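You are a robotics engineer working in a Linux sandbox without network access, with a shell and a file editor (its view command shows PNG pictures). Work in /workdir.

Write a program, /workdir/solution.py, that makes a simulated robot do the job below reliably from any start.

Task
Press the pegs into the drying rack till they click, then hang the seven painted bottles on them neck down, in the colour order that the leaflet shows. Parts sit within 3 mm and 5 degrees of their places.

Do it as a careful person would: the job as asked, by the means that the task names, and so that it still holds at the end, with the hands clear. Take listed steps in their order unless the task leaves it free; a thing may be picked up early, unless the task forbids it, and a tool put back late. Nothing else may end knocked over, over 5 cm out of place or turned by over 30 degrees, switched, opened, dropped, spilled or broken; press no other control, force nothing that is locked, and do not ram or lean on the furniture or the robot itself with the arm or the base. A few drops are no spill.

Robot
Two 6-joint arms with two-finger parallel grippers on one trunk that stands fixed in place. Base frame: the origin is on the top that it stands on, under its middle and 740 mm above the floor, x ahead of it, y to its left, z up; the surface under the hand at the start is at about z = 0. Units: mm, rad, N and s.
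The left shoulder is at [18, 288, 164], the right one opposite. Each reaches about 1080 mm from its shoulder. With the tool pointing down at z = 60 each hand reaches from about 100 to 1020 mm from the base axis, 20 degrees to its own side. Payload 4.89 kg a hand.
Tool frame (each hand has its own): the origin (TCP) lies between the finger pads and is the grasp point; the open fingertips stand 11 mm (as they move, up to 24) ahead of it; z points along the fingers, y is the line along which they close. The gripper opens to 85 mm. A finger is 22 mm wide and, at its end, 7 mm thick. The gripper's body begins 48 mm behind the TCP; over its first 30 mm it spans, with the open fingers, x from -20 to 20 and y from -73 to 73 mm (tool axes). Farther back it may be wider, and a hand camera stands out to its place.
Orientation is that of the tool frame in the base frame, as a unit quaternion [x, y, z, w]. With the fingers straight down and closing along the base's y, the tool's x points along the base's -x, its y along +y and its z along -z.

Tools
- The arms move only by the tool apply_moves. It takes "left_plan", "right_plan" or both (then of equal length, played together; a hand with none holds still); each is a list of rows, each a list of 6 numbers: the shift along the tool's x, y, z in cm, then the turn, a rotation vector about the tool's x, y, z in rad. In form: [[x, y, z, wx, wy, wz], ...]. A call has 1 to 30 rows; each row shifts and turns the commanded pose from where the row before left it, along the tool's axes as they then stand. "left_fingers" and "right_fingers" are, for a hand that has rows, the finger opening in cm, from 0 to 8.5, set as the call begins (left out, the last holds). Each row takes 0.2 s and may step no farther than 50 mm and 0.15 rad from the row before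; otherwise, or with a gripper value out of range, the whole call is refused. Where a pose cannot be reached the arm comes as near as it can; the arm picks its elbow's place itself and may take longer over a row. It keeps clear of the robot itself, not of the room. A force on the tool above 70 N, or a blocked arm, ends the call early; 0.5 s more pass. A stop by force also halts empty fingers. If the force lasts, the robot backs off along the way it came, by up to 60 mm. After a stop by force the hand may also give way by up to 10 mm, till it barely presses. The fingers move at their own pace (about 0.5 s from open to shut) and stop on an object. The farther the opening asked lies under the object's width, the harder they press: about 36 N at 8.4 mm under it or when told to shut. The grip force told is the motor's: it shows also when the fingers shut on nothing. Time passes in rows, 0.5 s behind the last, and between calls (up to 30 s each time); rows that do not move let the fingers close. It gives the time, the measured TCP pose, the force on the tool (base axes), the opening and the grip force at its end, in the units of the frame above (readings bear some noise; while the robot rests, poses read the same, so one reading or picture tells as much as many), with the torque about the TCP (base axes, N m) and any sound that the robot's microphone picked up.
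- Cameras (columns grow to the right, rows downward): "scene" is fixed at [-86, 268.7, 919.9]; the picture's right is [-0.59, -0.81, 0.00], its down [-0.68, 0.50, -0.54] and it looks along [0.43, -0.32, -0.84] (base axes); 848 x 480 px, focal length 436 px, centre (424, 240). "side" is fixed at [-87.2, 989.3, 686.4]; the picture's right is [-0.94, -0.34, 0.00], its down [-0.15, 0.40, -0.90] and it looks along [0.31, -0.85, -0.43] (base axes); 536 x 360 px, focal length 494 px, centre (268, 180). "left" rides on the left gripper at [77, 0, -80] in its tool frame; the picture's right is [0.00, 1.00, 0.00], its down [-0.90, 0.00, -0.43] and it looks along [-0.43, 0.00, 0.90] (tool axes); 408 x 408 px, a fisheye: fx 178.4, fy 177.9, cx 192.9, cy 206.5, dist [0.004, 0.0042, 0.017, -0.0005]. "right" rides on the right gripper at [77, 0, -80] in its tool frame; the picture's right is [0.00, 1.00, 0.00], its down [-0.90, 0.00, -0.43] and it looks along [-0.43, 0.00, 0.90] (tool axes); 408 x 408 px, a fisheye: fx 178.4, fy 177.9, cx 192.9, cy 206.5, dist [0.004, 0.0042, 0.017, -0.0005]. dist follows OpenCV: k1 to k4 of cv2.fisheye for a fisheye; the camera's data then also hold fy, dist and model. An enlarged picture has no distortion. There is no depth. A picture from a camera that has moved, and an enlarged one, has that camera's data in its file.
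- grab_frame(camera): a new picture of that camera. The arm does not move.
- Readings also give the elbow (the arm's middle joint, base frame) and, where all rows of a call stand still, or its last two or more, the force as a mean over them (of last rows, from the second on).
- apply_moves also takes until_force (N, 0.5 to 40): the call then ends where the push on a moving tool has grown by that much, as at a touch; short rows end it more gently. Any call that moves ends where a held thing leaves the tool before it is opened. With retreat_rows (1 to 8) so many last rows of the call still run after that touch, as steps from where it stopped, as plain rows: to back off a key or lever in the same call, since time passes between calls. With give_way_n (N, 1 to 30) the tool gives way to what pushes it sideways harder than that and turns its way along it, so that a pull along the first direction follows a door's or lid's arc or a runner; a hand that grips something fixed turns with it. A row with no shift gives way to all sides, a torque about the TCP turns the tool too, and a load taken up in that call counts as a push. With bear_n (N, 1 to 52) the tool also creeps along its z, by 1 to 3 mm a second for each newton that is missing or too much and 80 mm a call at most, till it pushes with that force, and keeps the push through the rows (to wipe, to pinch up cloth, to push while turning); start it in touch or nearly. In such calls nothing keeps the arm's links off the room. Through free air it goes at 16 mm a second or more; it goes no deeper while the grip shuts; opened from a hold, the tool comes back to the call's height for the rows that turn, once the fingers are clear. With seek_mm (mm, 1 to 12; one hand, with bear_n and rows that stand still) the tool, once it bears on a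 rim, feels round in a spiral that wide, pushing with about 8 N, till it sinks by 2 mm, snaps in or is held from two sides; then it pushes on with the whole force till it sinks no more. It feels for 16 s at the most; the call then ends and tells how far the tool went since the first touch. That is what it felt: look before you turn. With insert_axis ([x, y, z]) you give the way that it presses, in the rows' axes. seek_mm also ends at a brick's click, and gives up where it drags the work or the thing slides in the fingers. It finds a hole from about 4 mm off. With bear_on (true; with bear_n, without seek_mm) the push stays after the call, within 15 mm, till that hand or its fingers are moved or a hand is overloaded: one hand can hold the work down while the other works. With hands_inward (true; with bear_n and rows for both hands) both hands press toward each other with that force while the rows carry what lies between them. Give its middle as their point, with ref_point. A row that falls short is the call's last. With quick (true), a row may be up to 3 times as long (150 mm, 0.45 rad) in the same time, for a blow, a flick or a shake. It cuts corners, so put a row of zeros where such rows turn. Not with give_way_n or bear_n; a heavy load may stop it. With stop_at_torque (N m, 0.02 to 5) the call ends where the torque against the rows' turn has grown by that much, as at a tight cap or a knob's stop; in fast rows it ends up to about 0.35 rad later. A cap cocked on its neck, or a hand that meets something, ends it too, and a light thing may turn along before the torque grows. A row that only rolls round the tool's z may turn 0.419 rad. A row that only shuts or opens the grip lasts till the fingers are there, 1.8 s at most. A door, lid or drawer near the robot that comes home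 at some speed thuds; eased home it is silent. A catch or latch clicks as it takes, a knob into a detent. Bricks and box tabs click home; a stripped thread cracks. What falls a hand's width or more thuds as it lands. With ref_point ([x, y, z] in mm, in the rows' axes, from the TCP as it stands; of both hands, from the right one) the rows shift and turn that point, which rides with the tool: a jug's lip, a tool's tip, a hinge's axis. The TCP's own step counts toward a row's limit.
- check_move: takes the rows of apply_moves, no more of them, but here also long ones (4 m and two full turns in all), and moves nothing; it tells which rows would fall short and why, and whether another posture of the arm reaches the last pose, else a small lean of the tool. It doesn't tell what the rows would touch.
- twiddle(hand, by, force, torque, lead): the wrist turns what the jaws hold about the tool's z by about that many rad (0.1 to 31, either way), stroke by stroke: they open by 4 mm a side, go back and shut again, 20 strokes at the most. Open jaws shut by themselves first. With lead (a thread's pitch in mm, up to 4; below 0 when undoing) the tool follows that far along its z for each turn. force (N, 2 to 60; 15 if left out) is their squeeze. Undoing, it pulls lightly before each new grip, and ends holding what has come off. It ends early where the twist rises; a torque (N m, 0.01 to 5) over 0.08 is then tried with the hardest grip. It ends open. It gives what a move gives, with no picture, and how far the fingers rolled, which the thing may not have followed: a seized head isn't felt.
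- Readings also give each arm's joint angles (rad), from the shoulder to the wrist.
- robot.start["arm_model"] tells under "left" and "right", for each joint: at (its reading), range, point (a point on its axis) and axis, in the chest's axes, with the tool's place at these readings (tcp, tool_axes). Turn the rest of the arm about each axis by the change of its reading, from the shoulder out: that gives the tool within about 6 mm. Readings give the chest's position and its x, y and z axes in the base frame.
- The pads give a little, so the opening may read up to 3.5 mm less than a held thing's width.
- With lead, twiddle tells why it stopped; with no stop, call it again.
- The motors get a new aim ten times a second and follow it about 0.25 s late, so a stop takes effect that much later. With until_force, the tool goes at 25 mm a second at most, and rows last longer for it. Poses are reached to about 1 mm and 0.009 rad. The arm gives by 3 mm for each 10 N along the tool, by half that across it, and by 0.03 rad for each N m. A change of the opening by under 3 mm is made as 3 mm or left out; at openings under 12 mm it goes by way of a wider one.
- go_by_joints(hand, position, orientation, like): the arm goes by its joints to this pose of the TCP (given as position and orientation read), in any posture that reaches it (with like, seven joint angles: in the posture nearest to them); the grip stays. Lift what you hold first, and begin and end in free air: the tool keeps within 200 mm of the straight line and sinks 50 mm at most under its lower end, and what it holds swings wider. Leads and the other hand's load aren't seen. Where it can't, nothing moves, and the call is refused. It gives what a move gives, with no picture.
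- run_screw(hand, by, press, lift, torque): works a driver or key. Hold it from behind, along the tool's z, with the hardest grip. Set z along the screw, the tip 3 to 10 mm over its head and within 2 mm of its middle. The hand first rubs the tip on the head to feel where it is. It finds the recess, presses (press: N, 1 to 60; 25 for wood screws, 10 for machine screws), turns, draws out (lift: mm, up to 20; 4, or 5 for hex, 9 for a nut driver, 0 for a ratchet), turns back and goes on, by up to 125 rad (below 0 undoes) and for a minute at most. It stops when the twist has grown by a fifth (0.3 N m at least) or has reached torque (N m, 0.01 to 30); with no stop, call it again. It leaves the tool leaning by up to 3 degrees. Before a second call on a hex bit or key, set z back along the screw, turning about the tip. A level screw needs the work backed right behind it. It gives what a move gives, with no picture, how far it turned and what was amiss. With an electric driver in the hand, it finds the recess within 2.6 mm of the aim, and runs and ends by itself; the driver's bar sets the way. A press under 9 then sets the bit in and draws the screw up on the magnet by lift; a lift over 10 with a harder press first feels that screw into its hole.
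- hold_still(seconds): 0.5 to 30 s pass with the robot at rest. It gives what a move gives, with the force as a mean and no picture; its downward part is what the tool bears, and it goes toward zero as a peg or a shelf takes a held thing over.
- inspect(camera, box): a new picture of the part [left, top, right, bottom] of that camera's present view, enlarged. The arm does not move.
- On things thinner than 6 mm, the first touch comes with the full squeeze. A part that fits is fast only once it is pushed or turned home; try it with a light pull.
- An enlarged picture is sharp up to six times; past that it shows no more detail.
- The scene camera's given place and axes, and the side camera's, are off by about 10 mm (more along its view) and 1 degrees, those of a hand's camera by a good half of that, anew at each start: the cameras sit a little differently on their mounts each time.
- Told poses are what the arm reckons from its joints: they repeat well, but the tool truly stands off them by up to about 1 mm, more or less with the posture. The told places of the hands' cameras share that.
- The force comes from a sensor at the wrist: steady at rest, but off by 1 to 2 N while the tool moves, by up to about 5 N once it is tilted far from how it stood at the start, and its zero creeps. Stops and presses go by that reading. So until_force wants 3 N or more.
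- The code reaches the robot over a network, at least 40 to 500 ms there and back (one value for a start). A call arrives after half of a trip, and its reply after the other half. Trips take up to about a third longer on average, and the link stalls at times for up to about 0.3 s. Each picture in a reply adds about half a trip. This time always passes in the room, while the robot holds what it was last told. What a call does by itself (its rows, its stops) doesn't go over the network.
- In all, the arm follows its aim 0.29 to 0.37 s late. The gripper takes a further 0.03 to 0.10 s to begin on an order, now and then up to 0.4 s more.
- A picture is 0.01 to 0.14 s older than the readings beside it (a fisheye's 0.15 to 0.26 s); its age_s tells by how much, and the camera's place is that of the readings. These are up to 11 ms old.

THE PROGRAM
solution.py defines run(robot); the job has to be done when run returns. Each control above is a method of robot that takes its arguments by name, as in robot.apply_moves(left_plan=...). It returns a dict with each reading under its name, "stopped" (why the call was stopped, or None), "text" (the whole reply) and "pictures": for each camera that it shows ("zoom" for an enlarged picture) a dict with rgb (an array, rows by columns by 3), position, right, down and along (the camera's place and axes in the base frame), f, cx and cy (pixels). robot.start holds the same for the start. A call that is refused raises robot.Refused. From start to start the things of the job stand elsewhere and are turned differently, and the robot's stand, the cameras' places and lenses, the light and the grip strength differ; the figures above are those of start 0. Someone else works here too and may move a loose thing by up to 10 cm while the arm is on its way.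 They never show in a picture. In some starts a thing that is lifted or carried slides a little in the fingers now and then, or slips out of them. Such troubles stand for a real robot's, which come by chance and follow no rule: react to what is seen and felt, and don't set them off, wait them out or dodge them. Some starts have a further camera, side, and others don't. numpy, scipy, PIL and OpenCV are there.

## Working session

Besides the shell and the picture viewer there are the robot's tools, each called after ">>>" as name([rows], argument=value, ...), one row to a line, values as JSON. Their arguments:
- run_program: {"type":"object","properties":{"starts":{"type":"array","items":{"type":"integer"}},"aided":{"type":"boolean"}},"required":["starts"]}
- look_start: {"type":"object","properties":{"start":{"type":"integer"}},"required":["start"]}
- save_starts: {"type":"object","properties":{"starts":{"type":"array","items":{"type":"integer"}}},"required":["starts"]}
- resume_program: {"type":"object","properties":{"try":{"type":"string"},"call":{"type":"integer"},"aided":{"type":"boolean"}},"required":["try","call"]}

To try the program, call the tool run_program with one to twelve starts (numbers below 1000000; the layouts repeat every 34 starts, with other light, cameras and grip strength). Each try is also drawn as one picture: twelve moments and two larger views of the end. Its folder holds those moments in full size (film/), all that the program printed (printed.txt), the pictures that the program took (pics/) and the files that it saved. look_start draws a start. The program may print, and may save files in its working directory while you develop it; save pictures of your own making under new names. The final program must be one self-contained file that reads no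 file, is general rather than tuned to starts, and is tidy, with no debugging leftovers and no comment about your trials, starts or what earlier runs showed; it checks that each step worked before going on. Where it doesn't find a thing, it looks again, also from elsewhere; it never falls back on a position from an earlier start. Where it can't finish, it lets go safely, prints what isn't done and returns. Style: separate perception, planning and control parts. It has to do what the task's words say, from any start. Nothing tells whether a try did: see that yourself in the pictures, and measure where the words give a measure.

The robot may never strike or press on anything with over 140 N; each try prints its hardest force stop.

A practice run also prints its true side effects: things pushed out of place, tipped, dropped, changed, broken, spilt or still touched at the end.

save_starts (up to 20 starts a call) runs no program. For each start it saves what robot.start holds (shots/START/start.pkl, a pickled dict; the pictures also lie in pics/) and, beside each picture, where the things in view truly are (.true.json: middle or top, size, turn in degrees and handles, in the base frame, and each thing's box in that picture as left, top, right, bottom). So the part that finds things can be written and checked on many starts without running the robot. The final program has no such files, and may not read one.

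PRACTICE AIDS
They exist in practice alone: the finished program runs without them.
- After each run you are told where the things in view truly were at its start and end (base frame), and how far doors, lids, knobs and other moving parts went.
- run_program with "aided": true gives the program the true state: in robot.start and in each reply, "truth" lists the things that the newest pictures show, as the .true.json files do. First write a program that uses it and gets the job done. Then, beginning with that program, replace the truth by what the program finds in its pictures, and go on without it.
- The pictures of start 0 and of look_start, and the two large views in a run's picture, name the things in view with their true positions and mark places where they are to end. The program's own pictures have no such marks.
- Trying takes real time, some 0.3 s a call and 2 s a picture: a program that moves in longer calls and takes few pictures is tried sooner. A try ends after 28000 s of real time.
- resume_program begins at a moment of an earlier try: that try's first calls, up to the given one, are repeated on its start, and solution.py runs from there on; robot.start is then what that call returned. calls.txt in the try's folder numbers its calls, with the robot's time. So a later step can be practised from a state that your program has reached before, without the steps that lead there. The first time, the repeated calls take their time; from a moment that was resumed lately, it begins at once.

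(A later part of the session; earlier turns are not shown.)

```bash
cd /workdir; cat src/g_scout.py
```

```text
class Scout:
    """Takes the cameras about, and keeps the bench true to what they see."""

    SPOTS = (("left", 130), ("left", 400), ("right", -130), ("right", -400), ("right", -660), ("left", -130))
    SHIFTS = ((0, 0, 0), (-80, 130, 0), (50, -110, 0))

    def __init__(self, rig, mover, bench):
        self.rig, self.mover, self.bench = rig, mover, bench
        self.shifts, self.first_views = itertools.cycle(self.SHIFTS), []

    def overview(self):
        """Pictures of the whole table from above, each part of it from two or three standpoints, and from other ones
        than the last time."""
        views, shift = [], next(self.shifts)
        for hand, y in self.SPOTS:
            spot = np.array([330.0, y, 0]) + shift
            if self.mover.look_from([hand], spot, (460, 540), (0, 0.25, 0.5, 0.75), lambda poses, lines: -4000 * lines[:, 2]):
                views += [self.rig.close_up(hand, spot + [dx, dy, 0], 165) for dx in (-130, 130) for dy in (-115, 115)]
        return views

    def overviews(self, first=None):
        """Yields the given overview, and then a few fresh ones for as long as they are asked for."""
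        yield first or self.overview()
        for _ in self.SHIFTS[1:]:
            yield self.overview()

    def look_around(self, hands, points, border, count, distances, leans, earlier=(), side=None):
        """Pictures of these points from standpoints as unlike each other, and the earlier views', as can be; if a side
        is given, from that side."""
        middle, views = np.mean(points, 0), []

        def novelty(poses, lines):
            known = [*earlier, *views]
            turned = np.min([angle_between(poses[:, :3, 1], view.pose[:3, 0]) for view in known] or [0], 0)
            apart = np.min([angle_between(lines, middle - view.eye) for view in known] or [0], 0)
            worth = 900 * np.minimum(turned, 1.5) + 1500 * np.minimum(apart, 0.6)
            return worth if side is None else np.where(lines @ side < -0.55, worth, -np.inf)

        for _ in range(count):
            hand = self.mover.look_from(hands, middle, distances, leans, novelty)
            if hand:
                views.append(self.rig.close_up(hand, points, border))
        return views

    def free_room(self, parts=()):
        """The room that loose parts cannot be in: the fixtures, the robot's feet, and these parts."""
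        feet = [(pose_of(arm.base * [1, 1, 0], X, Z), np.array([60, 60, 200])) for arm in self.rig.arms.values()]
        return Room([*parts, *self.bench.mounted], [*self.bench.fixtures(), *feet])

    def survey(self):
        """Find the rack, the holder and the leaflet, trim the cameras, and find the loose parts."""
        bench, mover, views = self.bench, self.mover, []
        mover.guard_shoulders()
        for hand in HANDS:
            mover.unfold(hand)
        for fresh in self.overviews():
            views += fresh
            bench.rack = find_rack(views) if views else None
            if bench.rack is not None:
                break
        else:
            raise Trouble("the rack is not found")
        bench.loose = standing_bottles(fresh, self.free_room())
        mover.limit_pans()
        self.trim_cameras(views)
        for views in self.overviews(fresh):
            slots = find_holder(views, self.free_room())
            pegs = [] if slots is None else standing_pegs(views, slots)
            plan = find_plan(views, part_balls(pegs))
            if plan is not None and len(pegs) >= len(HOLES) - 1:
                break
        else:
            raise Trouble("the leaflet or the pegs' holder is not found")
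        bench.slots, bench.plan = slots, plan
        bench.loose += pegs
        self.search(views)
        self.first_views = views

    def trim_cameras(self, overview):
        """Find each hand camera's true mount and its tint, and the rack's exact pose, from pictures of its holes."""
        bench, views = self.bench, {hand: [] for hand in HANDS}
        overview = [view for view in overview if view.shows(place(bench.rack, HOLES)).sum() >= 3]
        wanting = dict.fromkeys(HANDS, 5)
        for _ in range(3):
            for hand, count in wanting.items():
                views[hand] += self.look_around([hand], place(bench.rack, HOLES), 22, count, (250, 320, 390), (0, 0.4, 0.7), views[hand])
            bench.rack, agreeing = calibrate(views["left"] + views["right"] + overview, bench.rack, self.rig.trims)
            wanting = {hand: 2 for hand in HANDS if agreeing[hand] < 4 or not views[hand]}
            if not wanting:
                break
        if min(agreeing.values()) < 3:
            raise Trouble("a camera gets too few good sights of the rack")
        for hand in HANDS:
            own = views[hand] or [view for view in overview if view.camera == hand]
            self.rig.trims[hand].tint = rack_tint(own, bench.rack)

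    def read_leaflet(self, views=()):
        """Read the colour order; where these views do not show it all, from near by."""
        bench, close = self.bench, []
        for _ in range(4):
            order = read_plan(views, bench.plan, part_balls(bench.parts))
            if all(order):
                bench.order = order
                return
            discs = place(bench.plan, PLAN_SCALE * HOLES)
            close += self.look_around(HANDS, discs, 130, 2, (330, 400), (0.2, 0.4, 0.65), close, bench.plan[:3, 2])
            plan, views = find_plan(close, part_balls(bench.parts)), close
            bench.plan = bench.plan if plan is None else plan
        raise Trouble("the leaflet's colour order cannot be read")

    def search(self, views=None):
        """Find the loose parts afresh, looking again from elsewhere while some are missing."""
        bench, pegs, bottles = self.bench, [], []
        if views is None:
            self.mover.guard_shoulders()
        for views in self.overviews(views):
            pegs = max(self.loose_pegs(views), pegs, key=len)
            fresh = [settle(both, bottle, [])[0] if (both := self.second_look(views, bottle)) else bottle
                     for bottle in find_bottles(views, self.free_room(pegs))]
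            bottles = fresh + [old for old in bottles if not any(overlap(old, new) for new in fresh) and not is_gone(views, old)]
            wanted = Counter(shape for shape, _ in bench.wanted().elements())
            bench.loose = [part for shape, count in wanted.items()
                           for part in [part for part in pegs + bottles if part.shape is shape][:count]]
            if not all(bench.order):
                self.read_leaflet(views)
            if bench.missing() and len(bench.loose) == wanted.total():
                self.read_leaflet()
            if not bench.missing():
                break
        self.mover.limit_pans()

    def loose_pegs(self, views):
        """The pegs in the holder. If they are too few, the holder may have shifted, or some have been dropped."""
        bench = self.bench
        wanted = Counter(shape for shape, _ in bench.wanted().elements() if shape in PEGS)
        pegs = standing_pegs(views, bench.slots) if wanted else []
        slots = find_holder(views, self.free_room()) if len(pegs) < wanted.total() else None
        if slots is not None and len(standing := standing_pegs(views, slots)) > len(pegs):
            bench.slots, pegs = slots, standing
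        lacking = wanted - Counter(peg.shape for peg in pegs)
        return pegs + (self.dropped_pegs(views, lacking, self.free_room(pegs)) if len(pegs) < wanted.total() else [])

    def dropped_pegs(self, views, lacking, room):
        """The lacking pegs, as far as they are found. What looks like one in these views is looked at from near by."""
        found, screens = [], room.parts + [part for part in self.bench.loose if part.shape in BOTTLES]
        for lead, _ in stray_pegs(views, self.first_views, lacking, room)[:lacking.total() + 2]:
            close = self.look_around(HANDS, [lead.foot, lead.end], 50, 3, (300, 380, 480), (0, 0.2, 0.4))
            for peg, worth in stray_pegs(close, self.first_views, lacking, room):
                frame = pose_of(peg.middle, across(peg.axis)[0], peg.axis)
                peg, fit = fit_part(close, peg, frame, [1, 1, 5, 0.015, 0.015, 0], screens)
                if worth > 0.12 and fit.seen > 1.2:
                    found.append((peg, fit))
            if len(clearest(found, room.parts, 0.62)) >= lacking.total():
                break
        return clearest(found, room.parts, 0.5)[:lacking.total()]

    def second_look(self, views, part):
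        """For a part that only one standpoint shows: that view and one from another, which tell how high it rests."""
        points = part.point(np.linspace(0, part.shape.length, 5))
        views = views_of(views, points)
        if sum(view.shows(points).mean() for view in views) > 1.7:
            return []
        return views + self.look_around(HANDS, points, part.shape.radius + 20, 1, (330, 420, 520), (0, 0.3, 0.6), views)

    def confirm(self, hand, part):
        """Where a loose part is seen to be from close by; it and its neighbours have to be still in their places."""
        rig, bench = self.rig, self.bench
        wide = rig.picture(hand)
        for bottle in bench.loose:
            if bottle.shape in BOTTLES and norm(bottle.middle - part.middle) < 220 and is_gone([wide], bottle, bench.parts):
                raise Moved(f"the {bottle} is no longer in its place")
        view = rig.close_up(hand, [part.foot, part.end], part.shape.radius + 15)
        seen, fit = refit([view], part, 1.5 if part.shape in PEGS else 3, bench.parts)
        if part.shape in BOTTLES and fit.clarity < 0.8:
            settled = settle([view], seen, [other for other in bench.parts if other is not part])
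            seen, fit = settled if settled[1].clarity > fit.clarity + 0.07 else (seen, fit)
        if fit.clarity < 0.5:
            raise Moved(f"the {part} is not seen in its place")
        if abs(seen.middle[2] - part.middle[2]) > 6:
            part.foot, part.axis = seen.foot, seen.axis
            raise Trouble(f"the {part} rests at another height than it seemed from afar")
        return seen

    def measure_load(self, hand, helper=None):
        """See how the load lies in the fingers, with the hand's own camera and that of a helper."""
        rig, part = self.rig, self.rig.held(hand)
        views = [rig.close_up(one, [part.foot, part.end], part.shape.radius + 15) for one in (hand, helper) if one]
        seen, fit = fit_load(views, part, rig.pose(hand))
        if fit.clarity > 0.45:
            rig.load[hand] = seen.moved(np.linalg.inv(rig.pose(hand)))

    def sees_end_on(self, hand):
        """Whether a hand's camera looks so nearly along the bottle in it that the base hides the neck."""
        load, eye = self.rig.load[hand], self.rig.mount(hand)[:3, 3]
        return load.shape in BOTTLES and angle_between(load.axis, load.middle - eye) < 0.3

    def post_helper(self, hand):
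        """Aim the other hand's camera at this hand's load from the side, so that it sees how that has swung between the
        pads. Returns that hand, or None."""
        closing = self.rig.pose(hand)[:3, 1]
        return self.mover.look_past(other_hand(hand), self.rig.held(hand).end - 30 * Z, (280, 360), (0.7, 1.0, 1.25),
                                    lambda poses, lines: 4000 * np.abs(lines @ closing))

    def sight_place(self, hand, index, helper=None):
        """How far a laden hand's camera, or its helper's, sees a hole of the rack or the peg in it off its known place."""
        rig, bench = self.rig, self.bench
        hole, peg, others = bench.hole(index), bench.pegs.get(index), [*bench.parts, rig.held(hand)]
        view = rig.close_up(helper or hand, [hole, peg.end] if peg else hole, 25)
        if peg:
            fit = refit([view], peg, 1.5, others, rise=0.3, lean=0.001)[1]
        else:
            fit = fit_outline([view], lambda move, eye: ring(place(move, hole), Z, HOLE_RADIUS, 32), pose_of(hole, X, Z),
                              [2, 2, 0, 0, 0, 0], part_balls(others))
        if fit.clarity < 0.35 and fit.seen > 0.7:
            rig.arms[hand].failed.append(rig.joints(hand))
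            raise Moved(f"the {peg or 'hole'} is not seen in its place")
        top = peg.end if peg else hole
        return (place(fit.move, top) - top) * [1, 1, 0] * (fit.clarity > 0.55 and fit.seen > 0.45)

    def look_at_rack(self):
        """Pictures of the rack and what is on it from three sides, by which its pose is brought up to date."""
        bench, hands = self.bench, [hand for hand in HANDS if self.rig.load[hand] is None]
        for border in (35, 130):
            corners = place(bench.rack, np.r_[HOLES, HOLES + 150 * Z])
            views = self.look_around(hands, corners, border, 3, (340, 420, 500), (0.3, 0.55, 0.8))
            move = rack_move(views, bench.rack, bench.mounted)
            if move is not None:
                bench.move_rack(move)
                break
        return views

    def hanging_at(self, views, index):
        """The bottle that these views show on that peg, or None."""
        bench = self.bench
        others = [bottle for place_index, bottle in bench.bottles.items() if place_index != index]
        seen, fit = refit(views, bench.hung_bottle(index), 2, others, rise=1.5, lean=0.015)
        return seen if fit.clarity > 0.5 else None
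```

```bash
cd /workdir; cat src/c4_find.py
```

```text
# ======================================================================================
# Perception: finding the parts and reading the leaflet
# ======================================================================================

TABLE_X, TABLE_Y = (-80.0, 700.0), (-980.0, 780.0)


def level_grid(step, height):
    return np.stack(np.meshgrid(np.arange(*TABLE_X, step), np.arange(*TABLE_Y, step), [height], indexing="ij"), -1)[:, :, 0]


def sweep(views, places, outline, reach):
    """For each place, the mean clarity of the edges within so many mm of an outline that is set there.
    outline(places, eye) gives points and tangents, as arrays of places by points."""
    total, weight = np.zeros((2,) + places.shape[:-1])
    for view in views:
        shown = view.shows(places)
        if shown.any():
            points, tangents = outline(places[shown], view.eye)
            pixels = view.project(points)
            ahead, scale = view.project(points + tangents) - pixels, np.median(view.scale(places[shown]))
            counts = view.holds(pixels) * np.clip(4 * norm(ahead) / scale - 0.6, 0, 1)
            total[shown] += (counts * view.edges.at(pixels, ahead[..., ::-1] * [1, -1], reach * scale)).mean(-1)
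            weight[shown] += counts.mean(-1)
    return total / (weight + 0.3)


def best_apart(places, worth, least, spacing, count):
    """The indices of the best places that are worth at least so much and lie that far apart."""
    left, chosen = np.flatnonzero(worth >= least), []
    while len(left) and len(chosen) < count:
        chosen.append(left[np.argmax(worth[left])])
        left = left[norm(places[left] - places[chosen[-1]]) > spacing]
    return chosen


def views_of(views, points, count=5):
    """The views that show most of these points, one from each standpoint."""
    chosen = []
    shares = [view.shows(points).mean() - norm(view.project(points.mean(0)) / view.size - 0.5) / 100 for view in views]
    for index in np.argsort(shares)[::-1]:
        if shares[index] > 0.3 and all(norm(views[index].eye - view.eye) > 5 for view in chosen):
            chosen.append(views[index])
    return chosen[:count]


def colour_at(views, points, screens=NO_BALLS):
    """The name of the paint at these points, or "" if too few of them can be seen."""
    tones = [view.tones(sample(view.rgb, view.project(points[view.shows(points, screens)]))) for view in views]
    red, green, blue = np.concatenate(tones + [np.zeros((0, 3))]).T
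    if len(red) < len(points) / 3:
        return ""
    pink, azure = np.mean((red + blue - 2 * green > 0.17) & (red > green + 0.08)), np.mean((blue > red + 0.1) & (green > red + 0.08))
    if max(pink, azure) > 0.25:
        return "pink" if pink > azure else "blue"
    return "white" if np.median(green) > np.log(100) else "black"


def paint_of(views, bottle, others):
    """A bottle's colour, taken mostly from its shoulder, where it has no label."""
    ring_points = [ring(bottle.point(height), bottle.axis, 0.6 * bottle.shape.radius_at(height), 8)[0]
                   for height in bottle.shape.length * np.array([0.12, 0.3, 0.5, 0.58, 0.64, 0.7, 0.76])]
    return colour_at(views, np.concatenate(ring_points), part_balls([other for other in others if other is not bottle]))


def level_frame(part):
    """An upright frame at a part's middle; its x runs along a part that lies."""
    return pose_of(part.middle, part.axis if part.lying else X, Z)


def refit(views, part, shift, others=(), rise=0.7, lean=0.004, tries=1500):
    """Fit a resting part that may be off by about so much sideways, in height and, if it stands, in lean."""
    turns = [0, rise / 100, shift / 45] if part.lying else [lean, lean, 0]
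    floor = HOLDER_TOP if part.shape in PEGS and not part.lying else -np.inf
    return fit_part(views_of(views, part.point(np.linspace(0.3, 1, 5) * part.shape.length)), part, level_frame(part),
                    [shift, shift, rise, *turns], others, lambda points: points[:, 2] > floor, tries)


def fit_load(views, part, tool):
    """Fit a held part as it is thought to lie in the fingers or, where that is clearly better, as slid along its axis,
    or as shifted and swung between the pads."""
    pads, best = place(tool, 6 * Z), None
    frame = pose_of(pads, np.cross(tool[:3, 1], part.axis), part.axis)

    def exposed(points):
        return norm(points - pads) > (21 if part.shape in PEGS else 0)

    for shift, slide, swing, gain in ((1.0, 0.8, 0.008, 0), (1.0, 14, 0.008, 0.03), (4, 4, 0.06, 0.08), (8, 8, 0.35, 0.1)):
        seen, fit = fit_part(views, part, frame, [shift, 0.6, slide, 0.005, swing, 0.005], (), exposed, int(400 * shift + 100 * slide + 400))
        if best is None or fit.clarity > best[1].clarity + gain:
            best = seen, fit
        if best[1].clarity > 0.8:
            break
    return best


def overlap(one, two):
    return part_distance(one.point(np.linspace(0.15, 0.85, 8) * one.shape.length), two).min() < 0.5 * one.shape.radius


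def clearest(fitted, known, least):
    """Of these (part, fit) pairs, the parts that are clearly seen and lie neither in a clearer one nor in a known one."""
    kept = []
    for part, fit in sorted(fitted, key=lambda pair: -pair[1].clarity):
        if fit.clarity > least and fit.seen > 0.7 and not any(overlap(part, other) for other in [*known, *kept]):
            kept.append(part)
    return kept


def wooden(views, points):
    """Whether each point has the colour of wood in most of the views that show it."""
    votes = np.zeros(points.shape[:-1])
    for view in views:
        shown = view.shows(points)
        red, _, blue = view.tones(sample(view.rgb, view.project(points[shown]))).T
        votes[shown] += np.where(red - blue > 0.2, 1, -1)
    return votes > 0


def peg_clarity(views, feet, heights, reach=1.5):
    """How clear the sides of upright pegs with these feet are, at these heights above the feet."""

    def sides(places, eye):
        points = places[:, None] + np.multiply.outer(heights - heights.mean(), Z)
        aside = LONG_PEG.radius * unit(np.cross(Z, eye - points))
        return np.concatenate([points - aside, points + aside], 1), Z

    return sweep(views, feet + heights.mean() * Z, sides, reach)


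def find_holder(views, room):
    """The floors of the holder's row of slots, found by the pegs in them and the holes of the empty ones, or None."""
    step, heights = 2.0, np.arange(43, 133, 12)
    grid = level_grid(step, HOLDER_FLOOR)
    likely, worth = (room.distance(grid + 88 * Z) > 12) & wooden(views, grid + 88 * Z), np.zeros(grid.shape[:2], np.float32)
    worth[likely] = peg_clarity(views, grid[likely], heights, 1.2)
    for view in views:
        for x, y, _ in np.rint((view.on_level(hole_spots(view), HOLDER_TOP) - grid[0, 0]) / step).astype(int).tolist():
            cv2.circle(worth, (y, x), 1, 0.55, -1)
    places, slots = grid.reshape(-1, 3), np.arange(len(HOLES)) * HOLDER_PITCH
    peaks = places[best_apart(places, worth.ravel(), 0.2, 14, 25)]
    ways = heading(np.arange(0, np.pi, 0.008))[:, None, None]
    rows = (peaks[:, None, None, None] + (slots - slots[:, None])[..., None] * ways).reshape(-1, len(slots), 3)
    cells = (rows - grid[0, 0])[..., [1, 0]] / step
    # Unlike a row of pegs, a long straight edge shows between the slots too.
    worths = sample(worth, cells).mean(1) - sample(worth, (cells[:, 1:] + cells[:, :-1]) / 2).mean(1) / 2
    if worths.max(initial=0) < 0.38:
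        return None
    row = rows[np.argmax(worths)]
    moves = pose_from_vector(np.random.default_rng(0).normal(size=(400, 6)) * [1.2, 1.2, 0, 0, 0, 0.008])
    rows = np.array([row.mean(0) + place(move, row - row.mean(0)) for move in moves])
    return rows[np.argsort(peg_clarity(views, rows, heights, 0.5).mean(1))[-15:]].mean(0)


def standing_pegs(views, feet):
    """The pegs that are seen to stand on these feet, the clearest first."""
    lower, upper = peg_clarity(views, feet, np.arange(43, 133, 12)), peg_clarity(views, feet, np.arange(142, 163, 2))
    return [Part(LONG_PEG if upper[i] > 0.48 else SHORT_PEG, feet[i], Z) for i in np.argsort(-lower) if lower[i] > 0.42]


def bars(view):
    """Two rays along each wooden bar in the view that is as wide as a peg and shows both its sides."""
    scale = view.scale(view.on_level(view.centre, BOARD_TOP))
    pixels = np.stack(np.meshgrid(*[np.arange(0, size, 2.0) for size in view.size]), -1).reshape(-1, 2)
    ways, worth = heading(np.arange(24) * np.pi / 24)[:, :2], []
    for way in ways:
        normal, along = way[::-1] * [1, -1], pixels + scale * np.linspace(-21, 21, 6)[:, None, None] * way
        sides = [view.edges.at(along + side * scale * LONG_PEG.radius * normal, normal, max(scale, 1)) for side in (-1, 1)]
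        worth.append(np.mean(sides, 1).min(0))
    worth = np.array(worth)
    return [view.rays(pixels[i] + np.outer((-15, 15), ways[worth[:, i].argmax()]))
            for i in best_apart(pixels, worth.max(0), 0.5, 30 * scale, 30) if wooden([view], view.on_level(pixels[[i]], 0))[0]]


def lines_behind(eye, rays, count):
    """Points and axes of lines that the eye sees along these two rays: a third each level, upright and at any slope."""
    random, kind = np.random.default_rng(0), np.arange(count) % 3
    sight, along = unit(rays.sum(0)), unit(rays[1] - rays[0])
    heights = random.uniform(2, np.where(kind == 0, 55, 150))
    slopes = np.choose(kind, [np.arctan2(-along[2], sight[2]), np.arctan2(sight[2], along[2]), random.uniform(0, np.pi, count)])
    return eye + np.outer((heights - eye[2]) / sight[2], sight), np.outer(np.cos(slopes), along) + np.outer(np.sin(slopes), sight)


def side_clarity(views, middles, axes, spots, reach):
    """For pegs with these middles and axes, how clear the fainter side is at so many mm from the middle."""
    points = middles[:, None] + spots[:, None] * axes[:, None]
    total, weight = np.zeros((2,) + points.shape[:2])
    for view in views:
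        aside, scale = LONG_PEG.radius * unit(np.cross(axes, view.eye - middles))[:, None], view.scale(middles.mean(0))
        ahead = (view.project(middles + axes) - view.project(middles))[:, None]
        pixels = view.project([points - aside, points + aside])
        counts = view.holds(pixels).all(0) * np.clip(4 * norm(ahead) / scale - 0.6, 0, 1)
        total += counts * view.edges.at(pixels, ahead[..., ::-1] * [1, -1], reach * scale).min(0)
        weight += counts
    return total / (weight + 0.3)


def shared_clarity(views, points, axes):
    """How clearly at least two of these views show a bar on one of these lines; a middling value if they cannot tell."""
    each = [side_clarity([view], points, axes, np.linspace(-21, 21, 6), 2).mean(1) for view in views_of(views, points[:40])]
    return np.sort(each, 0)[-2].max() if len(each) > 1 else 0.45


def peg_along(views, shape, points, axes):
    """The peg near one of these lines whose sides show best and stop at its ends, and how well they do."""
    random, half, sight = np.random.default_rng(0), shape.length / 2, unit(points[0] - points[1])
    spots = np.r_[np.linspace(3 - half, half - 3, 14), np.outer((-1, 1), half + np.array([5, 10, 16])).ravel()]
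    middles = points + random.uniform(-0.8, 0.8, (len(points), 1)) * half * axes
    for reach in (3.5, 2.5, 1.8, 1.3, 1.0, 0.8):
        clarity, lowest = side_clarity(views, middles, axes, spots, reach), middles[:, 2] - np.abs(axes[:, 2]) * half
        worth = clarity[:, :14].mean(1) - 0.4 * clarity[:, 14:].mean(1) - 0.0012 * lowest - 0.05 * np.maximum(-lowest, 0)
        best = np.argsort(-worth)[:25]
        middles, axes = middles[best], axes[best]
        peg = Part(shape, middles[0] - half * axes[0], axes[0])
        shift, turn, slides = random.normal(size=(3, 12, len(best), 3)) * reach * (np.arange(12) > 0)[:, None, None]
        middles = (middles + 0.4 * shift + 3 * slides[..., :1] * axes + 1.2 * slides[..., 1:2] * sight).reshape(-1, 3)
        axes = unit(axes + 0.008 * turn + 0.02 * slides[..., 2:] * sight).reshape(-1, 3)
    return peg if peg.axis[2] > 0 else peg.reversed(), worth.max()


def stray_pegs(views, earlier, shapes, room):
    """What may be pegs of these shapes that lie, lean or stand about, each with its worth, the likeliest first. Edges and
    grain look much like pegs, so what the earlier views show too is worth less."""
    found, screens = [], part_balls(room.parts) + [0, 0, 0, 2]
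    for view, rays in [(view, rays) for view in views for rays in bars(view)]:
        points, axes = lines_behind(view.eye, rays, 1500)
        if not view.shows(points[None, points[:, 2].argmin()], screens)[0]:
            continue
        near, old = views_of(views, points[:40]), shared_clarity(earlier, points[:600], axes[:600])
        for peg, worth in [peg_along(near, shape, points, axes) for shape in shapes if old < 0.48]:
            along = peg.point(np.linspace(0.1, 0.9, 7) * peg.shape.length)
            before = side_clarity(views_of(earlier, along), peg.middle[None], peg.axis[None], np.linspace(-50, 50, 9), 2).mean()
            lone = sum(one.shows(along).mean() for one in near) < 1.5
            if wooden(near, along).mean() > 0.7 and room.distance(along).mean() > 0:
                found.append((peg, worth - 0.9 * old - 0.7 * before - 0.2 * lone))
    kept = []
    for peg, worth in sorted(found, key=lambda pair: -pair[1]):
        if worth > 0.05 and all(norm((peg.middle - other.middle)[:2]) > 45 for other, _ in kept):
            kept.append((peg, worth))
    return kept


def thickness(views, points, pegs=()):
    """How many mm each point lies within painted things, in the view in which that is least."""
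    least = np.full(points.shape[:-1], np.inf)
    for view in views:
        shown = view.shows(points)
        if shown.any():
            depth = sample(view.paint_depth(pegs), view.project(points[shown])) / view.scale(points[shown])
            least[shown] = np.minimum(least[shown], depth)
    return np.where(np.isfinite(least), least, 0)


def is_gone(views, bottle, others=()):
    """Whether these views show bare table where the bottle's body should be."""
    points = bottle.point(np.array([0.25, 0.35, 0.45]) * bottle.shape.length)
    screens = part_balls([other for other in others if other is not bottle]) + [0, 0, 0, 4]
    views = [view for view in views if view.shows(points, screens).all()]
    return bool(views) and thickness(views, points).max() < 0


def bottle_guesses(views, room):
    """Bottles, standing and lying, that would fill the painted things in these views."""
    step, level, pegs = 4.0, BOARD_TOP / 2, [part for part in room.parts if part.shape in PEGS]
    grids, guesses = np.array([level_grid(step, 26.0), level_grid(step, 52.0)]), []
    planes = np.minimum(thickness(views, grids, pegs), replace(room, floor=-100).distance(grids[0]) + 5).astype(np.float32)
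    ridges = (planes > 8) & (planes < 33) & (planes > ndimage.maximum_filter(planes, (1, 5, 5)) - 4)
    for shape in BOTTLES if ridges[0].any() else ():
        heights = np.linspace(-0.08, 1.08, 12) * shape.length
        wanted = -part_distance(np.multiply.outer(heights, Z), Part(shape, 0 * Z, Z))

        def worth(found):
            return -np.nanmean(np.clip(wanted - found, 0, 15) + 0.4 * np.clip(found - wanted, 0, 14), -1)

        feet = grids[0, ridges.any(0)] * [1, 1, 0] + level * Z
        worths = worth(np.where(heights > 15, thickness(views, feet[:, None] + heights[:, None] * Z, pegs), np.nan))
        guesses += [Part(shape, feet[i], Z) for i in best_apart(feet, worths, -6, 30, 40)]
        axes = np.repeat(heading(np.arange(36) * np.pi / 18), ridges[0].sum(), 0)
        feet = np.tile(grids[0, ridges[0]] * [1, 1, 0], (36, 1)) + (level + shape.radius) * Z - 0.3 * shape.length * axes
        points = feet[:, None] + heights[:, None] * axes[:, None]
        worths = worth(sample(planes[0], (points - grids[0, 0, 0])[..., [1, 0]] / step))
        guesses += [Part(shape, feet[i], axes[i]) for i in best_apart(np.c_[points[:, 0], points[:, -1]], worths, -3.5, 60, 20)]
    return guesses


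def standing_bottles(views, room):
    """Roughly where bottles stand. Each is fitted in one view at a time, so the cameras need not be trimmed yet."""
    return [guess for guess in bottle_guesses(views, room) if not guess.lying and any(
        refit([view], guess, 5, rise=4, tries=400)[1].clarity > 0.55 for view in views_of(views, guess.middle[None]))]


def settle(views, part, others):
    """Fit a part anew as resting right on the table or on the board, unless it clearly rests on something else."""
    axis = unit(part.axis * [1, 1, 0]) if part.lying else Z
    sight = part.middle - np.mean([view.eye for view in views_of(views, part.middle[None]) or views], 0)
    feet = [part.foot + (level + part.shape.radius * part.lying - part.foot[2]) / sight[2] * sight for level in (0.0, BOARD_TOP)]
    fitted = [refit(views, replace(part, foot=foot, axis=axis), 2, others, rise=0.3, tries=300) for foot in feet]
    best, free = max(fitted, key=lambda pair: pair[1].clarity), refit(views, part, 2, others, rise=4, tries=600)
    return free if free[1].clarity > best[1].clarity + 0.1 else best


def find_bottles(views, room):
    """The loose bottles, with their colours, that lie or stand where the room is free; the clearest first."""
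    fitted = [refit(views, guess, 5, room.parts, rise=4, tries=600) for guess in bottle_guesses(views, room)]
    likely = clearest(fitted, room.parts, 0.4)
    fitted = [settle(views, part, room.parts + [other for other in likely if other is not part]) for part in likely]
    found = clearest(fitted, room.parts, 0.6)
    return [replace(part, colour=paint_of(views, part, room.parts + found)) for part in found]


def rack_outline(pose, scale=1.0, radii=()):
    """Points and tangents of the edges of the rack's top, drawn to a scale, and of circles with these radii on its places."""
    pieces = [ring(hole, Z, radius, 12) for hole, radius in zip(HOLES, radii)]
    for side, (way, out) in itertools.product((-1, 1), ((X, Y), (Y, X))):
        length = dot(RACK_SIZE, way) / 2 - 15
        points = side * RACK_SIZE / 2 * out + np.arange(-length, length + 1, 22.5 if radii else 5)[:, None] * way
        pieces.append((points, np.tile(way, (len(points), 1))))
    points, tangents = map(np.concatenate, zip(*pieces))
    return place(pose, scale * points), tangents @ pose[:3, :3].T


def rack_move(views, rack, contents):
    """The move by which the rack, with these parts in it, is seen to have slid, or None if it is not seen."""
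    move = np.eye(4)
    for shift, screens in ((50, []), (2, contents)):
        fit = fit_outline(views, lambda step, eye: rack_outline(step @ move @ rack), move @ rack, [shift, shift, 0.3, 0, 0, shift / 200],
                          part_balls([part.moved(move) for part in screens]), tries=600 + 100 * shift)
        move = fit.move @ move
    return move if fit.clarity > 0.7 and fit.seen > 0.6 else None


def plan_outline(plan):
    """The leaflet's plan of the rack: its frame, and a disc for each bottle."""
    return rack_outline(plan, PLAN_SCALE, [shape.radius for shape in BOTTLE_FOR])


def find_plan(views, screens=NO_BALLS):
    """The pose of the leaflet's plan of the rack, with its axes as those of the rack that it shows, or None."""
    up = np.sin(LEAFLET_LEAN) * X + np.cos(LEAFLET_LEAN) * Z
    places = level_grid(4, PLAN_UP * up[2]).reshape(-1, 3)
    places = places[places[:, 0] > 350]
    points, tangents = plan_outline(pose_of(0 * Z, up, np.cross(up, Y)))
    worth = sweep(views, places, lambda places, eye: (places[:, None] + points[::2], tangents[::2]), 2.5)
    found = []
    for spot in places[best_apart(places, worth, 0.3, 20, 3)]:
        plan = pose_of(spot, up, np.cross(up, Y))
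        fit = fit_outline(views_of(views, place(plan, PLAN_SCALE * HOLES)), lambda move, eye: plan_outline(move @ plan),
                          pose_of(spot, X, Z), [4, 4, 1, 0, 0.005, 0.06], screens)
        found.append((fit.clarity, fit.move @ plan))
    clarity, plan = max(found, key=lambda pair: pair[0], default=(0, None))
    return plan if clarity > 0.55 else None


def read_plan(views, plan, screens):
    """The colour of each disc of the plan; "" where it is not seen from the front."""
    views = [view for view in views if dot(unit(view.eye - plan[:3, 3]), plan[:3, 2]) > 0.4]
    return [colour_at(views, place(plan, PLAN_SCALE * np.concatenate([ring(hole, Z, radius, 8)[0] for radius in (4, 11)])), screens)
            for hole in HOLES]
```

```bash
cd /workdir; cat src/j_job.py src/h_handler.py
```

```text
# ======================================================================================
# The job
# ======================================================================================

class Job:
    """Does the steps in the leaflet's order, and gets over what goes wrong on the way."""

    PATIENCE = 24

    def __init__(self, robot):
        self.rig, self.bench = Rig(robot), Bench()
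        self.mover = Mover(self.rig, self.bench)
        self.scout = Scout(self.rig, self.mover, self.bench)
        self.handler = Handler(self.rig, self.mover, self.scout, self.bench)
        self.stale, self.rehung = False, Counter()

    def holders(self):
        return [hand for hand in HANDS if self.rig.load[hand] is not None]

    def goals(self):
        """By place, what is to go into the rack next: first all pegs, the long ones ahead, then the bottles."""
        bench, places = self.bench, range(len(HOLES))
        return ({index: bench.seated_peg(index) for index in places if index not in bench.pegs}
                or {index: bench.hung_bottle(index) for index in places if index not in bench.bottles})

    def next_errand(self):
        """A place and an errand for it. What stands in a shoulder's way is taken first, and put there last; an arm
        works close to the robot itself only where nothing else is left to do."""
        rig, bench, options = self.rig, self.bench, []
        for (index, goal), caution in itertools.product(self.goals().items(), (0, -10, -20)):
            parts = [part for part in bench.loose if (part.shape, part.colour) == (goal.shape, goal.colour)]
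            clears = any(in_shoulders_way(part, rig.arms) for part in parts)
            options.append(((in_shoulders_way(goal, rig.arms), -caution, not clears), index, goal, parts, caution))
        for _, index, goal, parts, caution in sorted(options, key=lambda option: option[0]):
            errand = choose_errand(goal, parts, rig.arms, {hand: rig.joints(hand) for hand in HANDS}, self.mover.room(), caution)
            if errand:
                return index, errand
        for arm in rig.arms.values():
            arm.failed.clear()
        for part in [part for option in options for part in option[3] if part.lying and part.shape in BOTTLES][:1]:
            self.handler.roll_free(part)
        raise Lacking("no part that is wanted next is in reach")

    def deliver(self, index, errand):
        """Get the held part into its place; if that keeps failing, set it down."""
        handler, mount, patience = self.handler, errand.mount, self.PATIENCE / 2
        while patience > 0:
            try:
                if self.rig.load[mount.hand] is None:
                    handler.pass_on(errand.pick.hand, mount.grip, mount.raised)
                return (handler.plant_peg if errand.part.shape in PEGS else handler.hang_bottle)(mount.hand, index)
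            except Trouble as trouble:
                if not self.holders():
                    self.bench.doubtful.add(index)
                    raise
                print(f"Trying again: {trouble}.")
                patience -= trouble.weight
                if not isinstance(trouble, Blocked):
                    self.clear_hands()
                    self.scout.look_at_rack()
        raise Trouble(f"the {errand.part} does not get to its place")

    def take_stock(self):
        """After a mishap: see whether a part has ended up in its place, and find the loose ones afresh."""
        bench = self.bench
        self.clear_hands()
        views = self.scout.look_at_rack()
        for index in bench.doubtful:
            if index not in bench.pegs:
                for peg in standing_pegs(views, bench.seated_peg(index).foot[None]):
                    bench.pegs[index] = replace(peg, shape=PEG_FOR[index], foot=peg.foot + self.handler.PROUD * Z)
            elif index in bench.clicked and index not in bench.bottles and self.scout.hanging_at(views, index):
                bench.bottles[index] = bench.hung_bottle(index)
        bench.doubtful.clear()
        self.scout.search()
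        self.stale = False

    def check_bottles(self):
        """Tell whether every bottle is seen to hang right. One that does not is to be hung anew."""
        bench, views = self.bench, self.scout.look_at_rack()
        if not views:
            raise Blocked("no camera gets a sight of the rack")
        hanging = {index: self.scout.hanging_at(views, index) for index in bench.bottles}
        for index, seen in hanging.items():
            if seen is None:
                del bench.bottles[index]
                bench.doubtful.add(index)
                self.stale = True
        for index, seen in () if self.stale else hanging.items():
            goal = bench.hung_bottle(index)
            if not self.rehung[index] and (norm((seen.middle - goal.middle)[:2]) > 2.6 or angle_between(seen.axis, goal.axis) > 0.08):
                self.rehung[index] += 1
                bench.loose.append(seen)
                del bench.bottles[index]
                bench.doubtful.add(index)
                break
        return len(bench.bottles) == len(HOLES)

    def advance(self):
        """Do the next step. Tells whether the job is done."""
        bench = self.bench
        for hand in self.holders():
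            self.handler.set_down(hand)
        if self.stale:
            self.take_stock()
        self.mover.limit_pans()
        for index in bench.pegs.keys() - bench.clicked:
            self.handler.press_peg(index)
        if not self.goals():
            return self.check_bottles()
        index, errand = self.next_errand()
        self.handler.take(errand.part, errand.pick)
        self.mover.limit_pans()
        self.deliver(index, errand)
        return False

    def work(self):
        """Go on step by step. Setbacks wear the patience down, and each further part in its place restores it."""
        self.scout.survey()
        patience, most = self.PATIENCE, 0
        while patience > 0:
            try:
                if self.advance():
                    return
            except Trouble as trouble:
                print(f"Setback: {trouble}.")
                self.stale |= isinstance(trouble, (Dropped, Moved))
                patience -= trouble.weight
            done = len(self.bench.clicked) + len(self.bench.bottles)
            if done > most:
                patience, most = self.PATIENCE, done
        raise Trouble("there were too many setbacks in a row")

    def clear_hands(self):
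        for hand in HANDS:
            self.mover.rise(hand, 330)

    def wind_up(self):
        """Set down what is still held, take the hands away, and tell what is not done."""
        try:
            for hand in self.holders():
                self.handler.set_down(hand)
            self.clear_hands()
        except Trouble as trouble:
            print(f"The hands are not clear: {trouble}.")
        undone = [f"the {shape.name} for place {index + 1} is not pressed home"
                  for index, shape in enumerate(PEG_FOR) if index not in self.bench.clicked]
        undone += [f"the {shape.name} for place {index + 1} is not hung"
                   for index, shape in enumerate(BOTTLE_FOR) if index not in self.bench.bottles]
        print("Not done: " + "; ".join(undone) + "." if undone else "All pegs are pressed home and all bottles hang.")


def run(robot):
    job = Job(robot)
    try:
        job.work()
    except Exception as error:
        print(f"Stopping: {error}.")
    job.wind_up()


class Handler:
    """The steps of the work, each with a check that it has worked."""

    TOUCH, PRESS = 6.0, 50.0
    SIGHTING, PROUD = 46.0, 6.0

    def __init__(self, rig, mover, scout, bench):
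        self.rig, self.mover, self.scout, self.bench = rig, mover, scout, bench

    def close_on(self, hand, pose, part, width, beyond=0.0):
        """Feel forward to the pose or so far beyond it, shut the fingers and make sure that they hold the part."""
        rig, start = self.rig, self.rig.aim[hand]
        stopped = rig.feel(hand, backed_off(pose, -beyond), self.TOUCH)
        opening, short = rig.gap(hand), norm(rig.pose(hand)[:3, 3] - pose[:3, 3])
        if not stopped or short < 4 + beyond:
            if -5 < rig.set_gap(hand, 0) - width < 5:
                return
            stopped = f"the fingers shut to {rig.gap(hand):.0f} mm"
            rig.set_gap(hand, opening)
        rig.slide(hand, start, rest=0)
        raise Moved(f"the {hand} hand missed the {part}: {stopped}")

    def let_go(self, hand, play):
        """Open the fingers by that much each and back the hand off."""
        rig = self.rig
        rig.load[hand] = None
        rig.set_gap(hand, rig.gap(hand) + 2 * play + 1)
        self.mover.check(rig.slide(hand, backed_off(rig.aim[hand], BACK_OFF), 160))

    def take(self, part, reach):
        """Look at a loose part once more from just above it, grip it and lift it."""
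        rig, hand, load = self.rig, reach.hand, reach.grip.load
        self.mover.go(hand, reach.clear, np.linspace(rig.arms[hand].joints(reach.pose), reach.raised, 4), reach.opening, load)
        seen = self.scout.confirm(hand, part)
        pose = nearest_holding_pose(reach.pose, part.moved(np.linalg.inv(reach.pose)), seen)
        self.mover.check(rig.slide(hand, backed_off(pose, BACK_OFF - 15), gap=reach.opening, rest=0))
        self.close_on(hand, pose, part, reach.grip.width, 8 * part.fallen_peg)
        self.bench.loose.remove(part)
        rig.load[hand] = replace(load, colour=part.colour)
        self.mover.check(rig.slide(hand, shifted(rig.aim[hand], reach.lift), 150))
        if part.lying:
            self.scout.measure_load(hand)

    def roll_free(self, bottle):
        """Roll a bottle that lies where no grip has room a little way into the open, if a hand can."""
        rig, mover, room = self.rig, self.mover, self.mover.room().without(bottle)
        options = [(hand, *way) for hand in HANDS for way in rolling_strokes(rig.arms[hand], bottle, room)]
        if options:
            hand, _, clear, start, stroke = min(options, key=lambda option: option[1])
            mover.go(hand, clear, [rig.arms[hand].joints(start)], gap=0)
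            start = shifted(start, self.scout.confirm(hand, bottle).middle - bottle.middle)
            mover.check(rig.slide(hand, backed_off(start, 15), gap=0, rest=0))
            if not rig.feel(hand, start, self.TOUCH):
                rig.feel(hand, shifted(start, stroke), 12)
            mover.check(rig.slide(hand, backed_off(rig.aim[hand], BACK_OFF), 60))

    def pass_on(self, giver, grip, bound_for):
        """Give the load to the other hand, which takes it with that grip and is then bound for that posture."""
        rig, mover, taker = self.rig, self.mover, other_hand(giver)
        opening = grip.width + 2 * PASSING_PLAY
        found = meetings(rig.bulk(giver), rig.load[giver], Bulk(rig.arms[taker], opening), grip,
                         (rig.joints(giver), bound_for), mover.room())
        for meeting in itertools.islice(found, 4):
            mover.go(giver, meeting.giving, [meeting.leaving])
            if mover.travel(taker, meeting.clear, [meeting.taking], opening):
                break
            rig.arms[taker].failed.append(meeting.clear)
        else:
            raise Blocked("the hands find no place to meet")
        self.scout.measure_load(giver, helper=taker)
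        part = rig.held(giver)
        pose = nearest_holding_pose(rig.arms[taker].pose(meeting.taking), grip.load, part)
        mover.check(rig.slide(taker, backed_off(pose, BACK_OFF - 15), gap=opening, rest=0))
        self.close_on(taker, pose, part, grip.width)
        rig.load[taker] = replace(grip.load, colour=part.colour)
        self.let_go(giver, 10)

    def carry_to(self, hand, goal, plays):
        """Carry the load to high above the goal, in a posture from which the hand can go straight down to it."""
        rig, mover = self.rig, self.mover
        height = np.clip(-dot(rig.load[hand].foot, rig.load[hand].axis), 10, goal.shape.length - 10)
        options = reaches(hand, rig.arms[hand], goal, [Grip(rig.load[hand], height, 0)], plays, mover.room())
        if not options:
            raise Blocked(f"the {hand} hand has no room to put the {goal} in its place")
        reach = min(options, key=lambda reach: reach.cost + 0.15 * travel(rig.joints(hand), reach.raised))
        mover.go(hand, reach.raised, [rig.arms[hand].joints(reach.pose)])

    def line_up(self, hand, index, goal, entry):
        """Bring the load to just over the entry's height, in line with its place as one camera sees both: the hand's
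        own or, where the load is in its way, the other hand's. Returns the pose that has the load at its goal."""
        rig, mover, helper = self.rig, self.mover, None
        self.carry_to(hand, goal, MOUNTING_PLAYS)
        if self.scout.sees_end_on(hand):
            helper = self.scout.post_helper(hand)
            self.carry_to(hand, goal, MOUNTING_PLAYS)
        rise, off = entry - min(goal.foot[2], goal.end[2]), np.zeros(3)
        for _ in range(4):
            over = replace(goal, foot=goal.foot + off + (rise + self.SIGHTING) * Z)
            mover.check(rig.slide(hand, nearest_holding_pose(rig.aim[hand], rig.load[hand], over), rest=2))
            self.scout.measure_load(hand, helper)
            off = self.scout.sight_place(hand, index, helper)
            held = rig.held(hand)
            if max(norm((point - goal.foot - off)[:2]) for point in (held.foot, held.end)) < 2.5:
                break
        seat = nearest_holding_pose(rig.aim[hand], rig.load[hand], replace(goal, foot=goal.foot + off))
        mover.check(rig.slide(hand, shifted(seat, (rise + 10) * Z), rest=0))
        return seat

    def withdraw(self, hand, hover):
        """Take a load that has not gone in straight up to the height of that pose."""
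        rig = self.rig
        self.mover.check(rig.slide(hand, shifted(rig.aim[hand], -rig.height_over(hand, hover) * Z), rest=0))

    def stick_in(self, hand, seat):
        """Lower a peg into the hole under it, and tell whether it went in. Where it lands on the rim, try just beside."""
        rig, hover, weight = self.rig, self.rig.aim[hand], self.rig.weigh(hand)
        for aside in [0 * X, *(2.2 * heading(np.radians([0, 180, 60, 240, 120, 300])))]:
            if aside.any():
                self.mover.check(rig.slide(hand, shifted(seat, aside + rig.height_over(hand, seat) * Z), rest=0))
            rig.feel(hand, shifted(seat, aside), 8, step=2.5)
            self.mover.check()
            if rig.height_over(hand, seat) < HOLE_DEPTH - 6:
                return True
            # A peg that has slid in the fingers also stops early, but then the hole holds it back.
            stop = rig.aim[hand]
            self.mover.check(rig.slide(hand, shifted(stop, 5 * Z), 25, rest=0))
            if rig.weigh(hand) > weight + 1.5:
                rig.feel(hand, stop, 12)
                return True
        self.withdraw(hand, hover)
        return False

    def plant_peg(self, hand, index):
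        """Stick the held peg into a hole of the rack, deep enough to stand there."""
        goal = self.bench.seated_peg(index)
        if not self.stick_in(hand, self.line_up(hand, index, goal, RACK_SIZE[2])):
            raise Trouble(f"the {goal} does not go into its hole")
        self.bench.pegs[index] = replace(goal, foot=goal.foot + self.PROUD * Z)
        self.let_go(hand, 4)

    def press_peg(self, index):
        """Press a peg that stands in its hole home with the shut fingertips."""
        rig, mover, peg, goal = self.rig, self.mover, self.bench.pegs[index], self.bench.seated_peg(index)
        options = [(cost + travel(rig.joints(hand), q), hand, q) for hand in HANDS
                   for cost, q in press_postures(rig.arms[hand], peg, rig.aim[hand][:3, 0], mover.room().without(peg))]
        if not options:
            raise Blocked(f"no hand has room to press the {peg}")
        _, hand, q = min(options, key=lambda option: option[0])
        mover.go(hand, q, gap=0)
        over, tips = rig.arms[hand].pose(q), fingertip_reach(0)
        for seconds, silent in ((1.6, 0.5), (3.0, 2.0)):
            mover.check(rig.slide(hand, backed_off(over, 8 - PRESS_HOVER), gap=0, rest=0))
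            if not rig.feel(hand, backed_off(over, -PRESS_HOVER - self.PROUD - 6), 4):
                mover.check(rig.slide(hand, over))
                del self.bench.pegs[index]
                self.bench.doubtful.add(index)
                raise Moved(f"the {peg} is not felt in its hole")
            clicked = rig.press(hand, self.PRESS, seconds)
            proud = place(rig.pose(hand), tips * Z)[2] - goal.end[2]
            mover.check(rig.slide(hand, over))
            if -6 < proud < (2.0 if clicked else silent):
                self.bench.pegs[index] = goal
                return self.bench.clicked.add(index)
        raise Trouble(f"the {peg} does not click home")

    def hang_bottle(self, hand, index):
        """Lower the held bottle over a peg till the peg bears it, and let go."""
        rig, goal = self.rig, self.bench.hung_bottle(index)
        seat = self.line_up(hand, index, goal, self.bench.pegs[index].end[2])
        hover = rig.aim[hand]
        touched = rig.feel(hand, shifted(seat, -8 * Z), 4, step=5)
        self.mover.check()
        if not touched or rig.height_over(hand, seat) > 10:
            self.withdraw(hand, hover)
            raise Trouble(f"the {goal} does not go over its peg")
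        self.bench.bottles[index] = goal
        self.let_go(hand, 4)

    def rests(self, hand):
        """Where the load could be put down as it hangs in the hand: in a free slot of the holder, or on a clear spot of
        the table."""
        bench, load, room = self.bench, self.rig.load[hand], self.mover.room()
        slots = [slot for slot in bench.slots if load.shape in PEGS and not load.lying and room.distance(slot[None] + 100 * Z) > 10]
        spots = level_grid(40, 0.0).reshape(-1, 3)
        spots = spots[(spots[:, 0] > 150) & (spots[:, 0] < 400) & (spots[:, 1] < bench.rack[1, 3])]
        spots = spots[replace(room, floor=-100).distance(spots + 20 * Z) > 75]
        axes = heading(np.arange(4) * np.pi / 2) if load.lying else [-np.sign(load.axis[2]) * Z]
        height = load.shape.radius if load.lying else load.shape.length / 2
        for spot in slots + sorted(spots, key=lambda spot: norm(spot - self.rig.held(hand).middle))[:30]:
            for axis in axes:
                yield replace(load, foot=spot + height * Z - load.shape.length / 2 * axis, axis=axis)

    def set_down(self, hand):
        """Put the load down safely and let go."""
        rig, mover, load = self.rig, self.mover, self.rig.load[hand]
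        for goal in self.rests(hand):
            try:
                self.carry_to(hand, goal, MOUNTING_PLAYS)
            except Blocked:
                continue
            seat = nearest_holding_pose(rig.aim[hand], load, goal)
            mover.check(rig.slide(hand, shifted(seat, 60 * Z), rest=0))
            if load.shape in PEGS and not load.lying:
                if not self.stick_in(hand, seat):
                    continue
            else:
                rig.feel(hand, shifted(seat, -8 * Z), 4)
                mover.check()
            self.bench.loose.append(rig.held(hand))
            return self.let_go(hand, 6)
        raise Blocked(f"there is no clear spot for the {load}")
```

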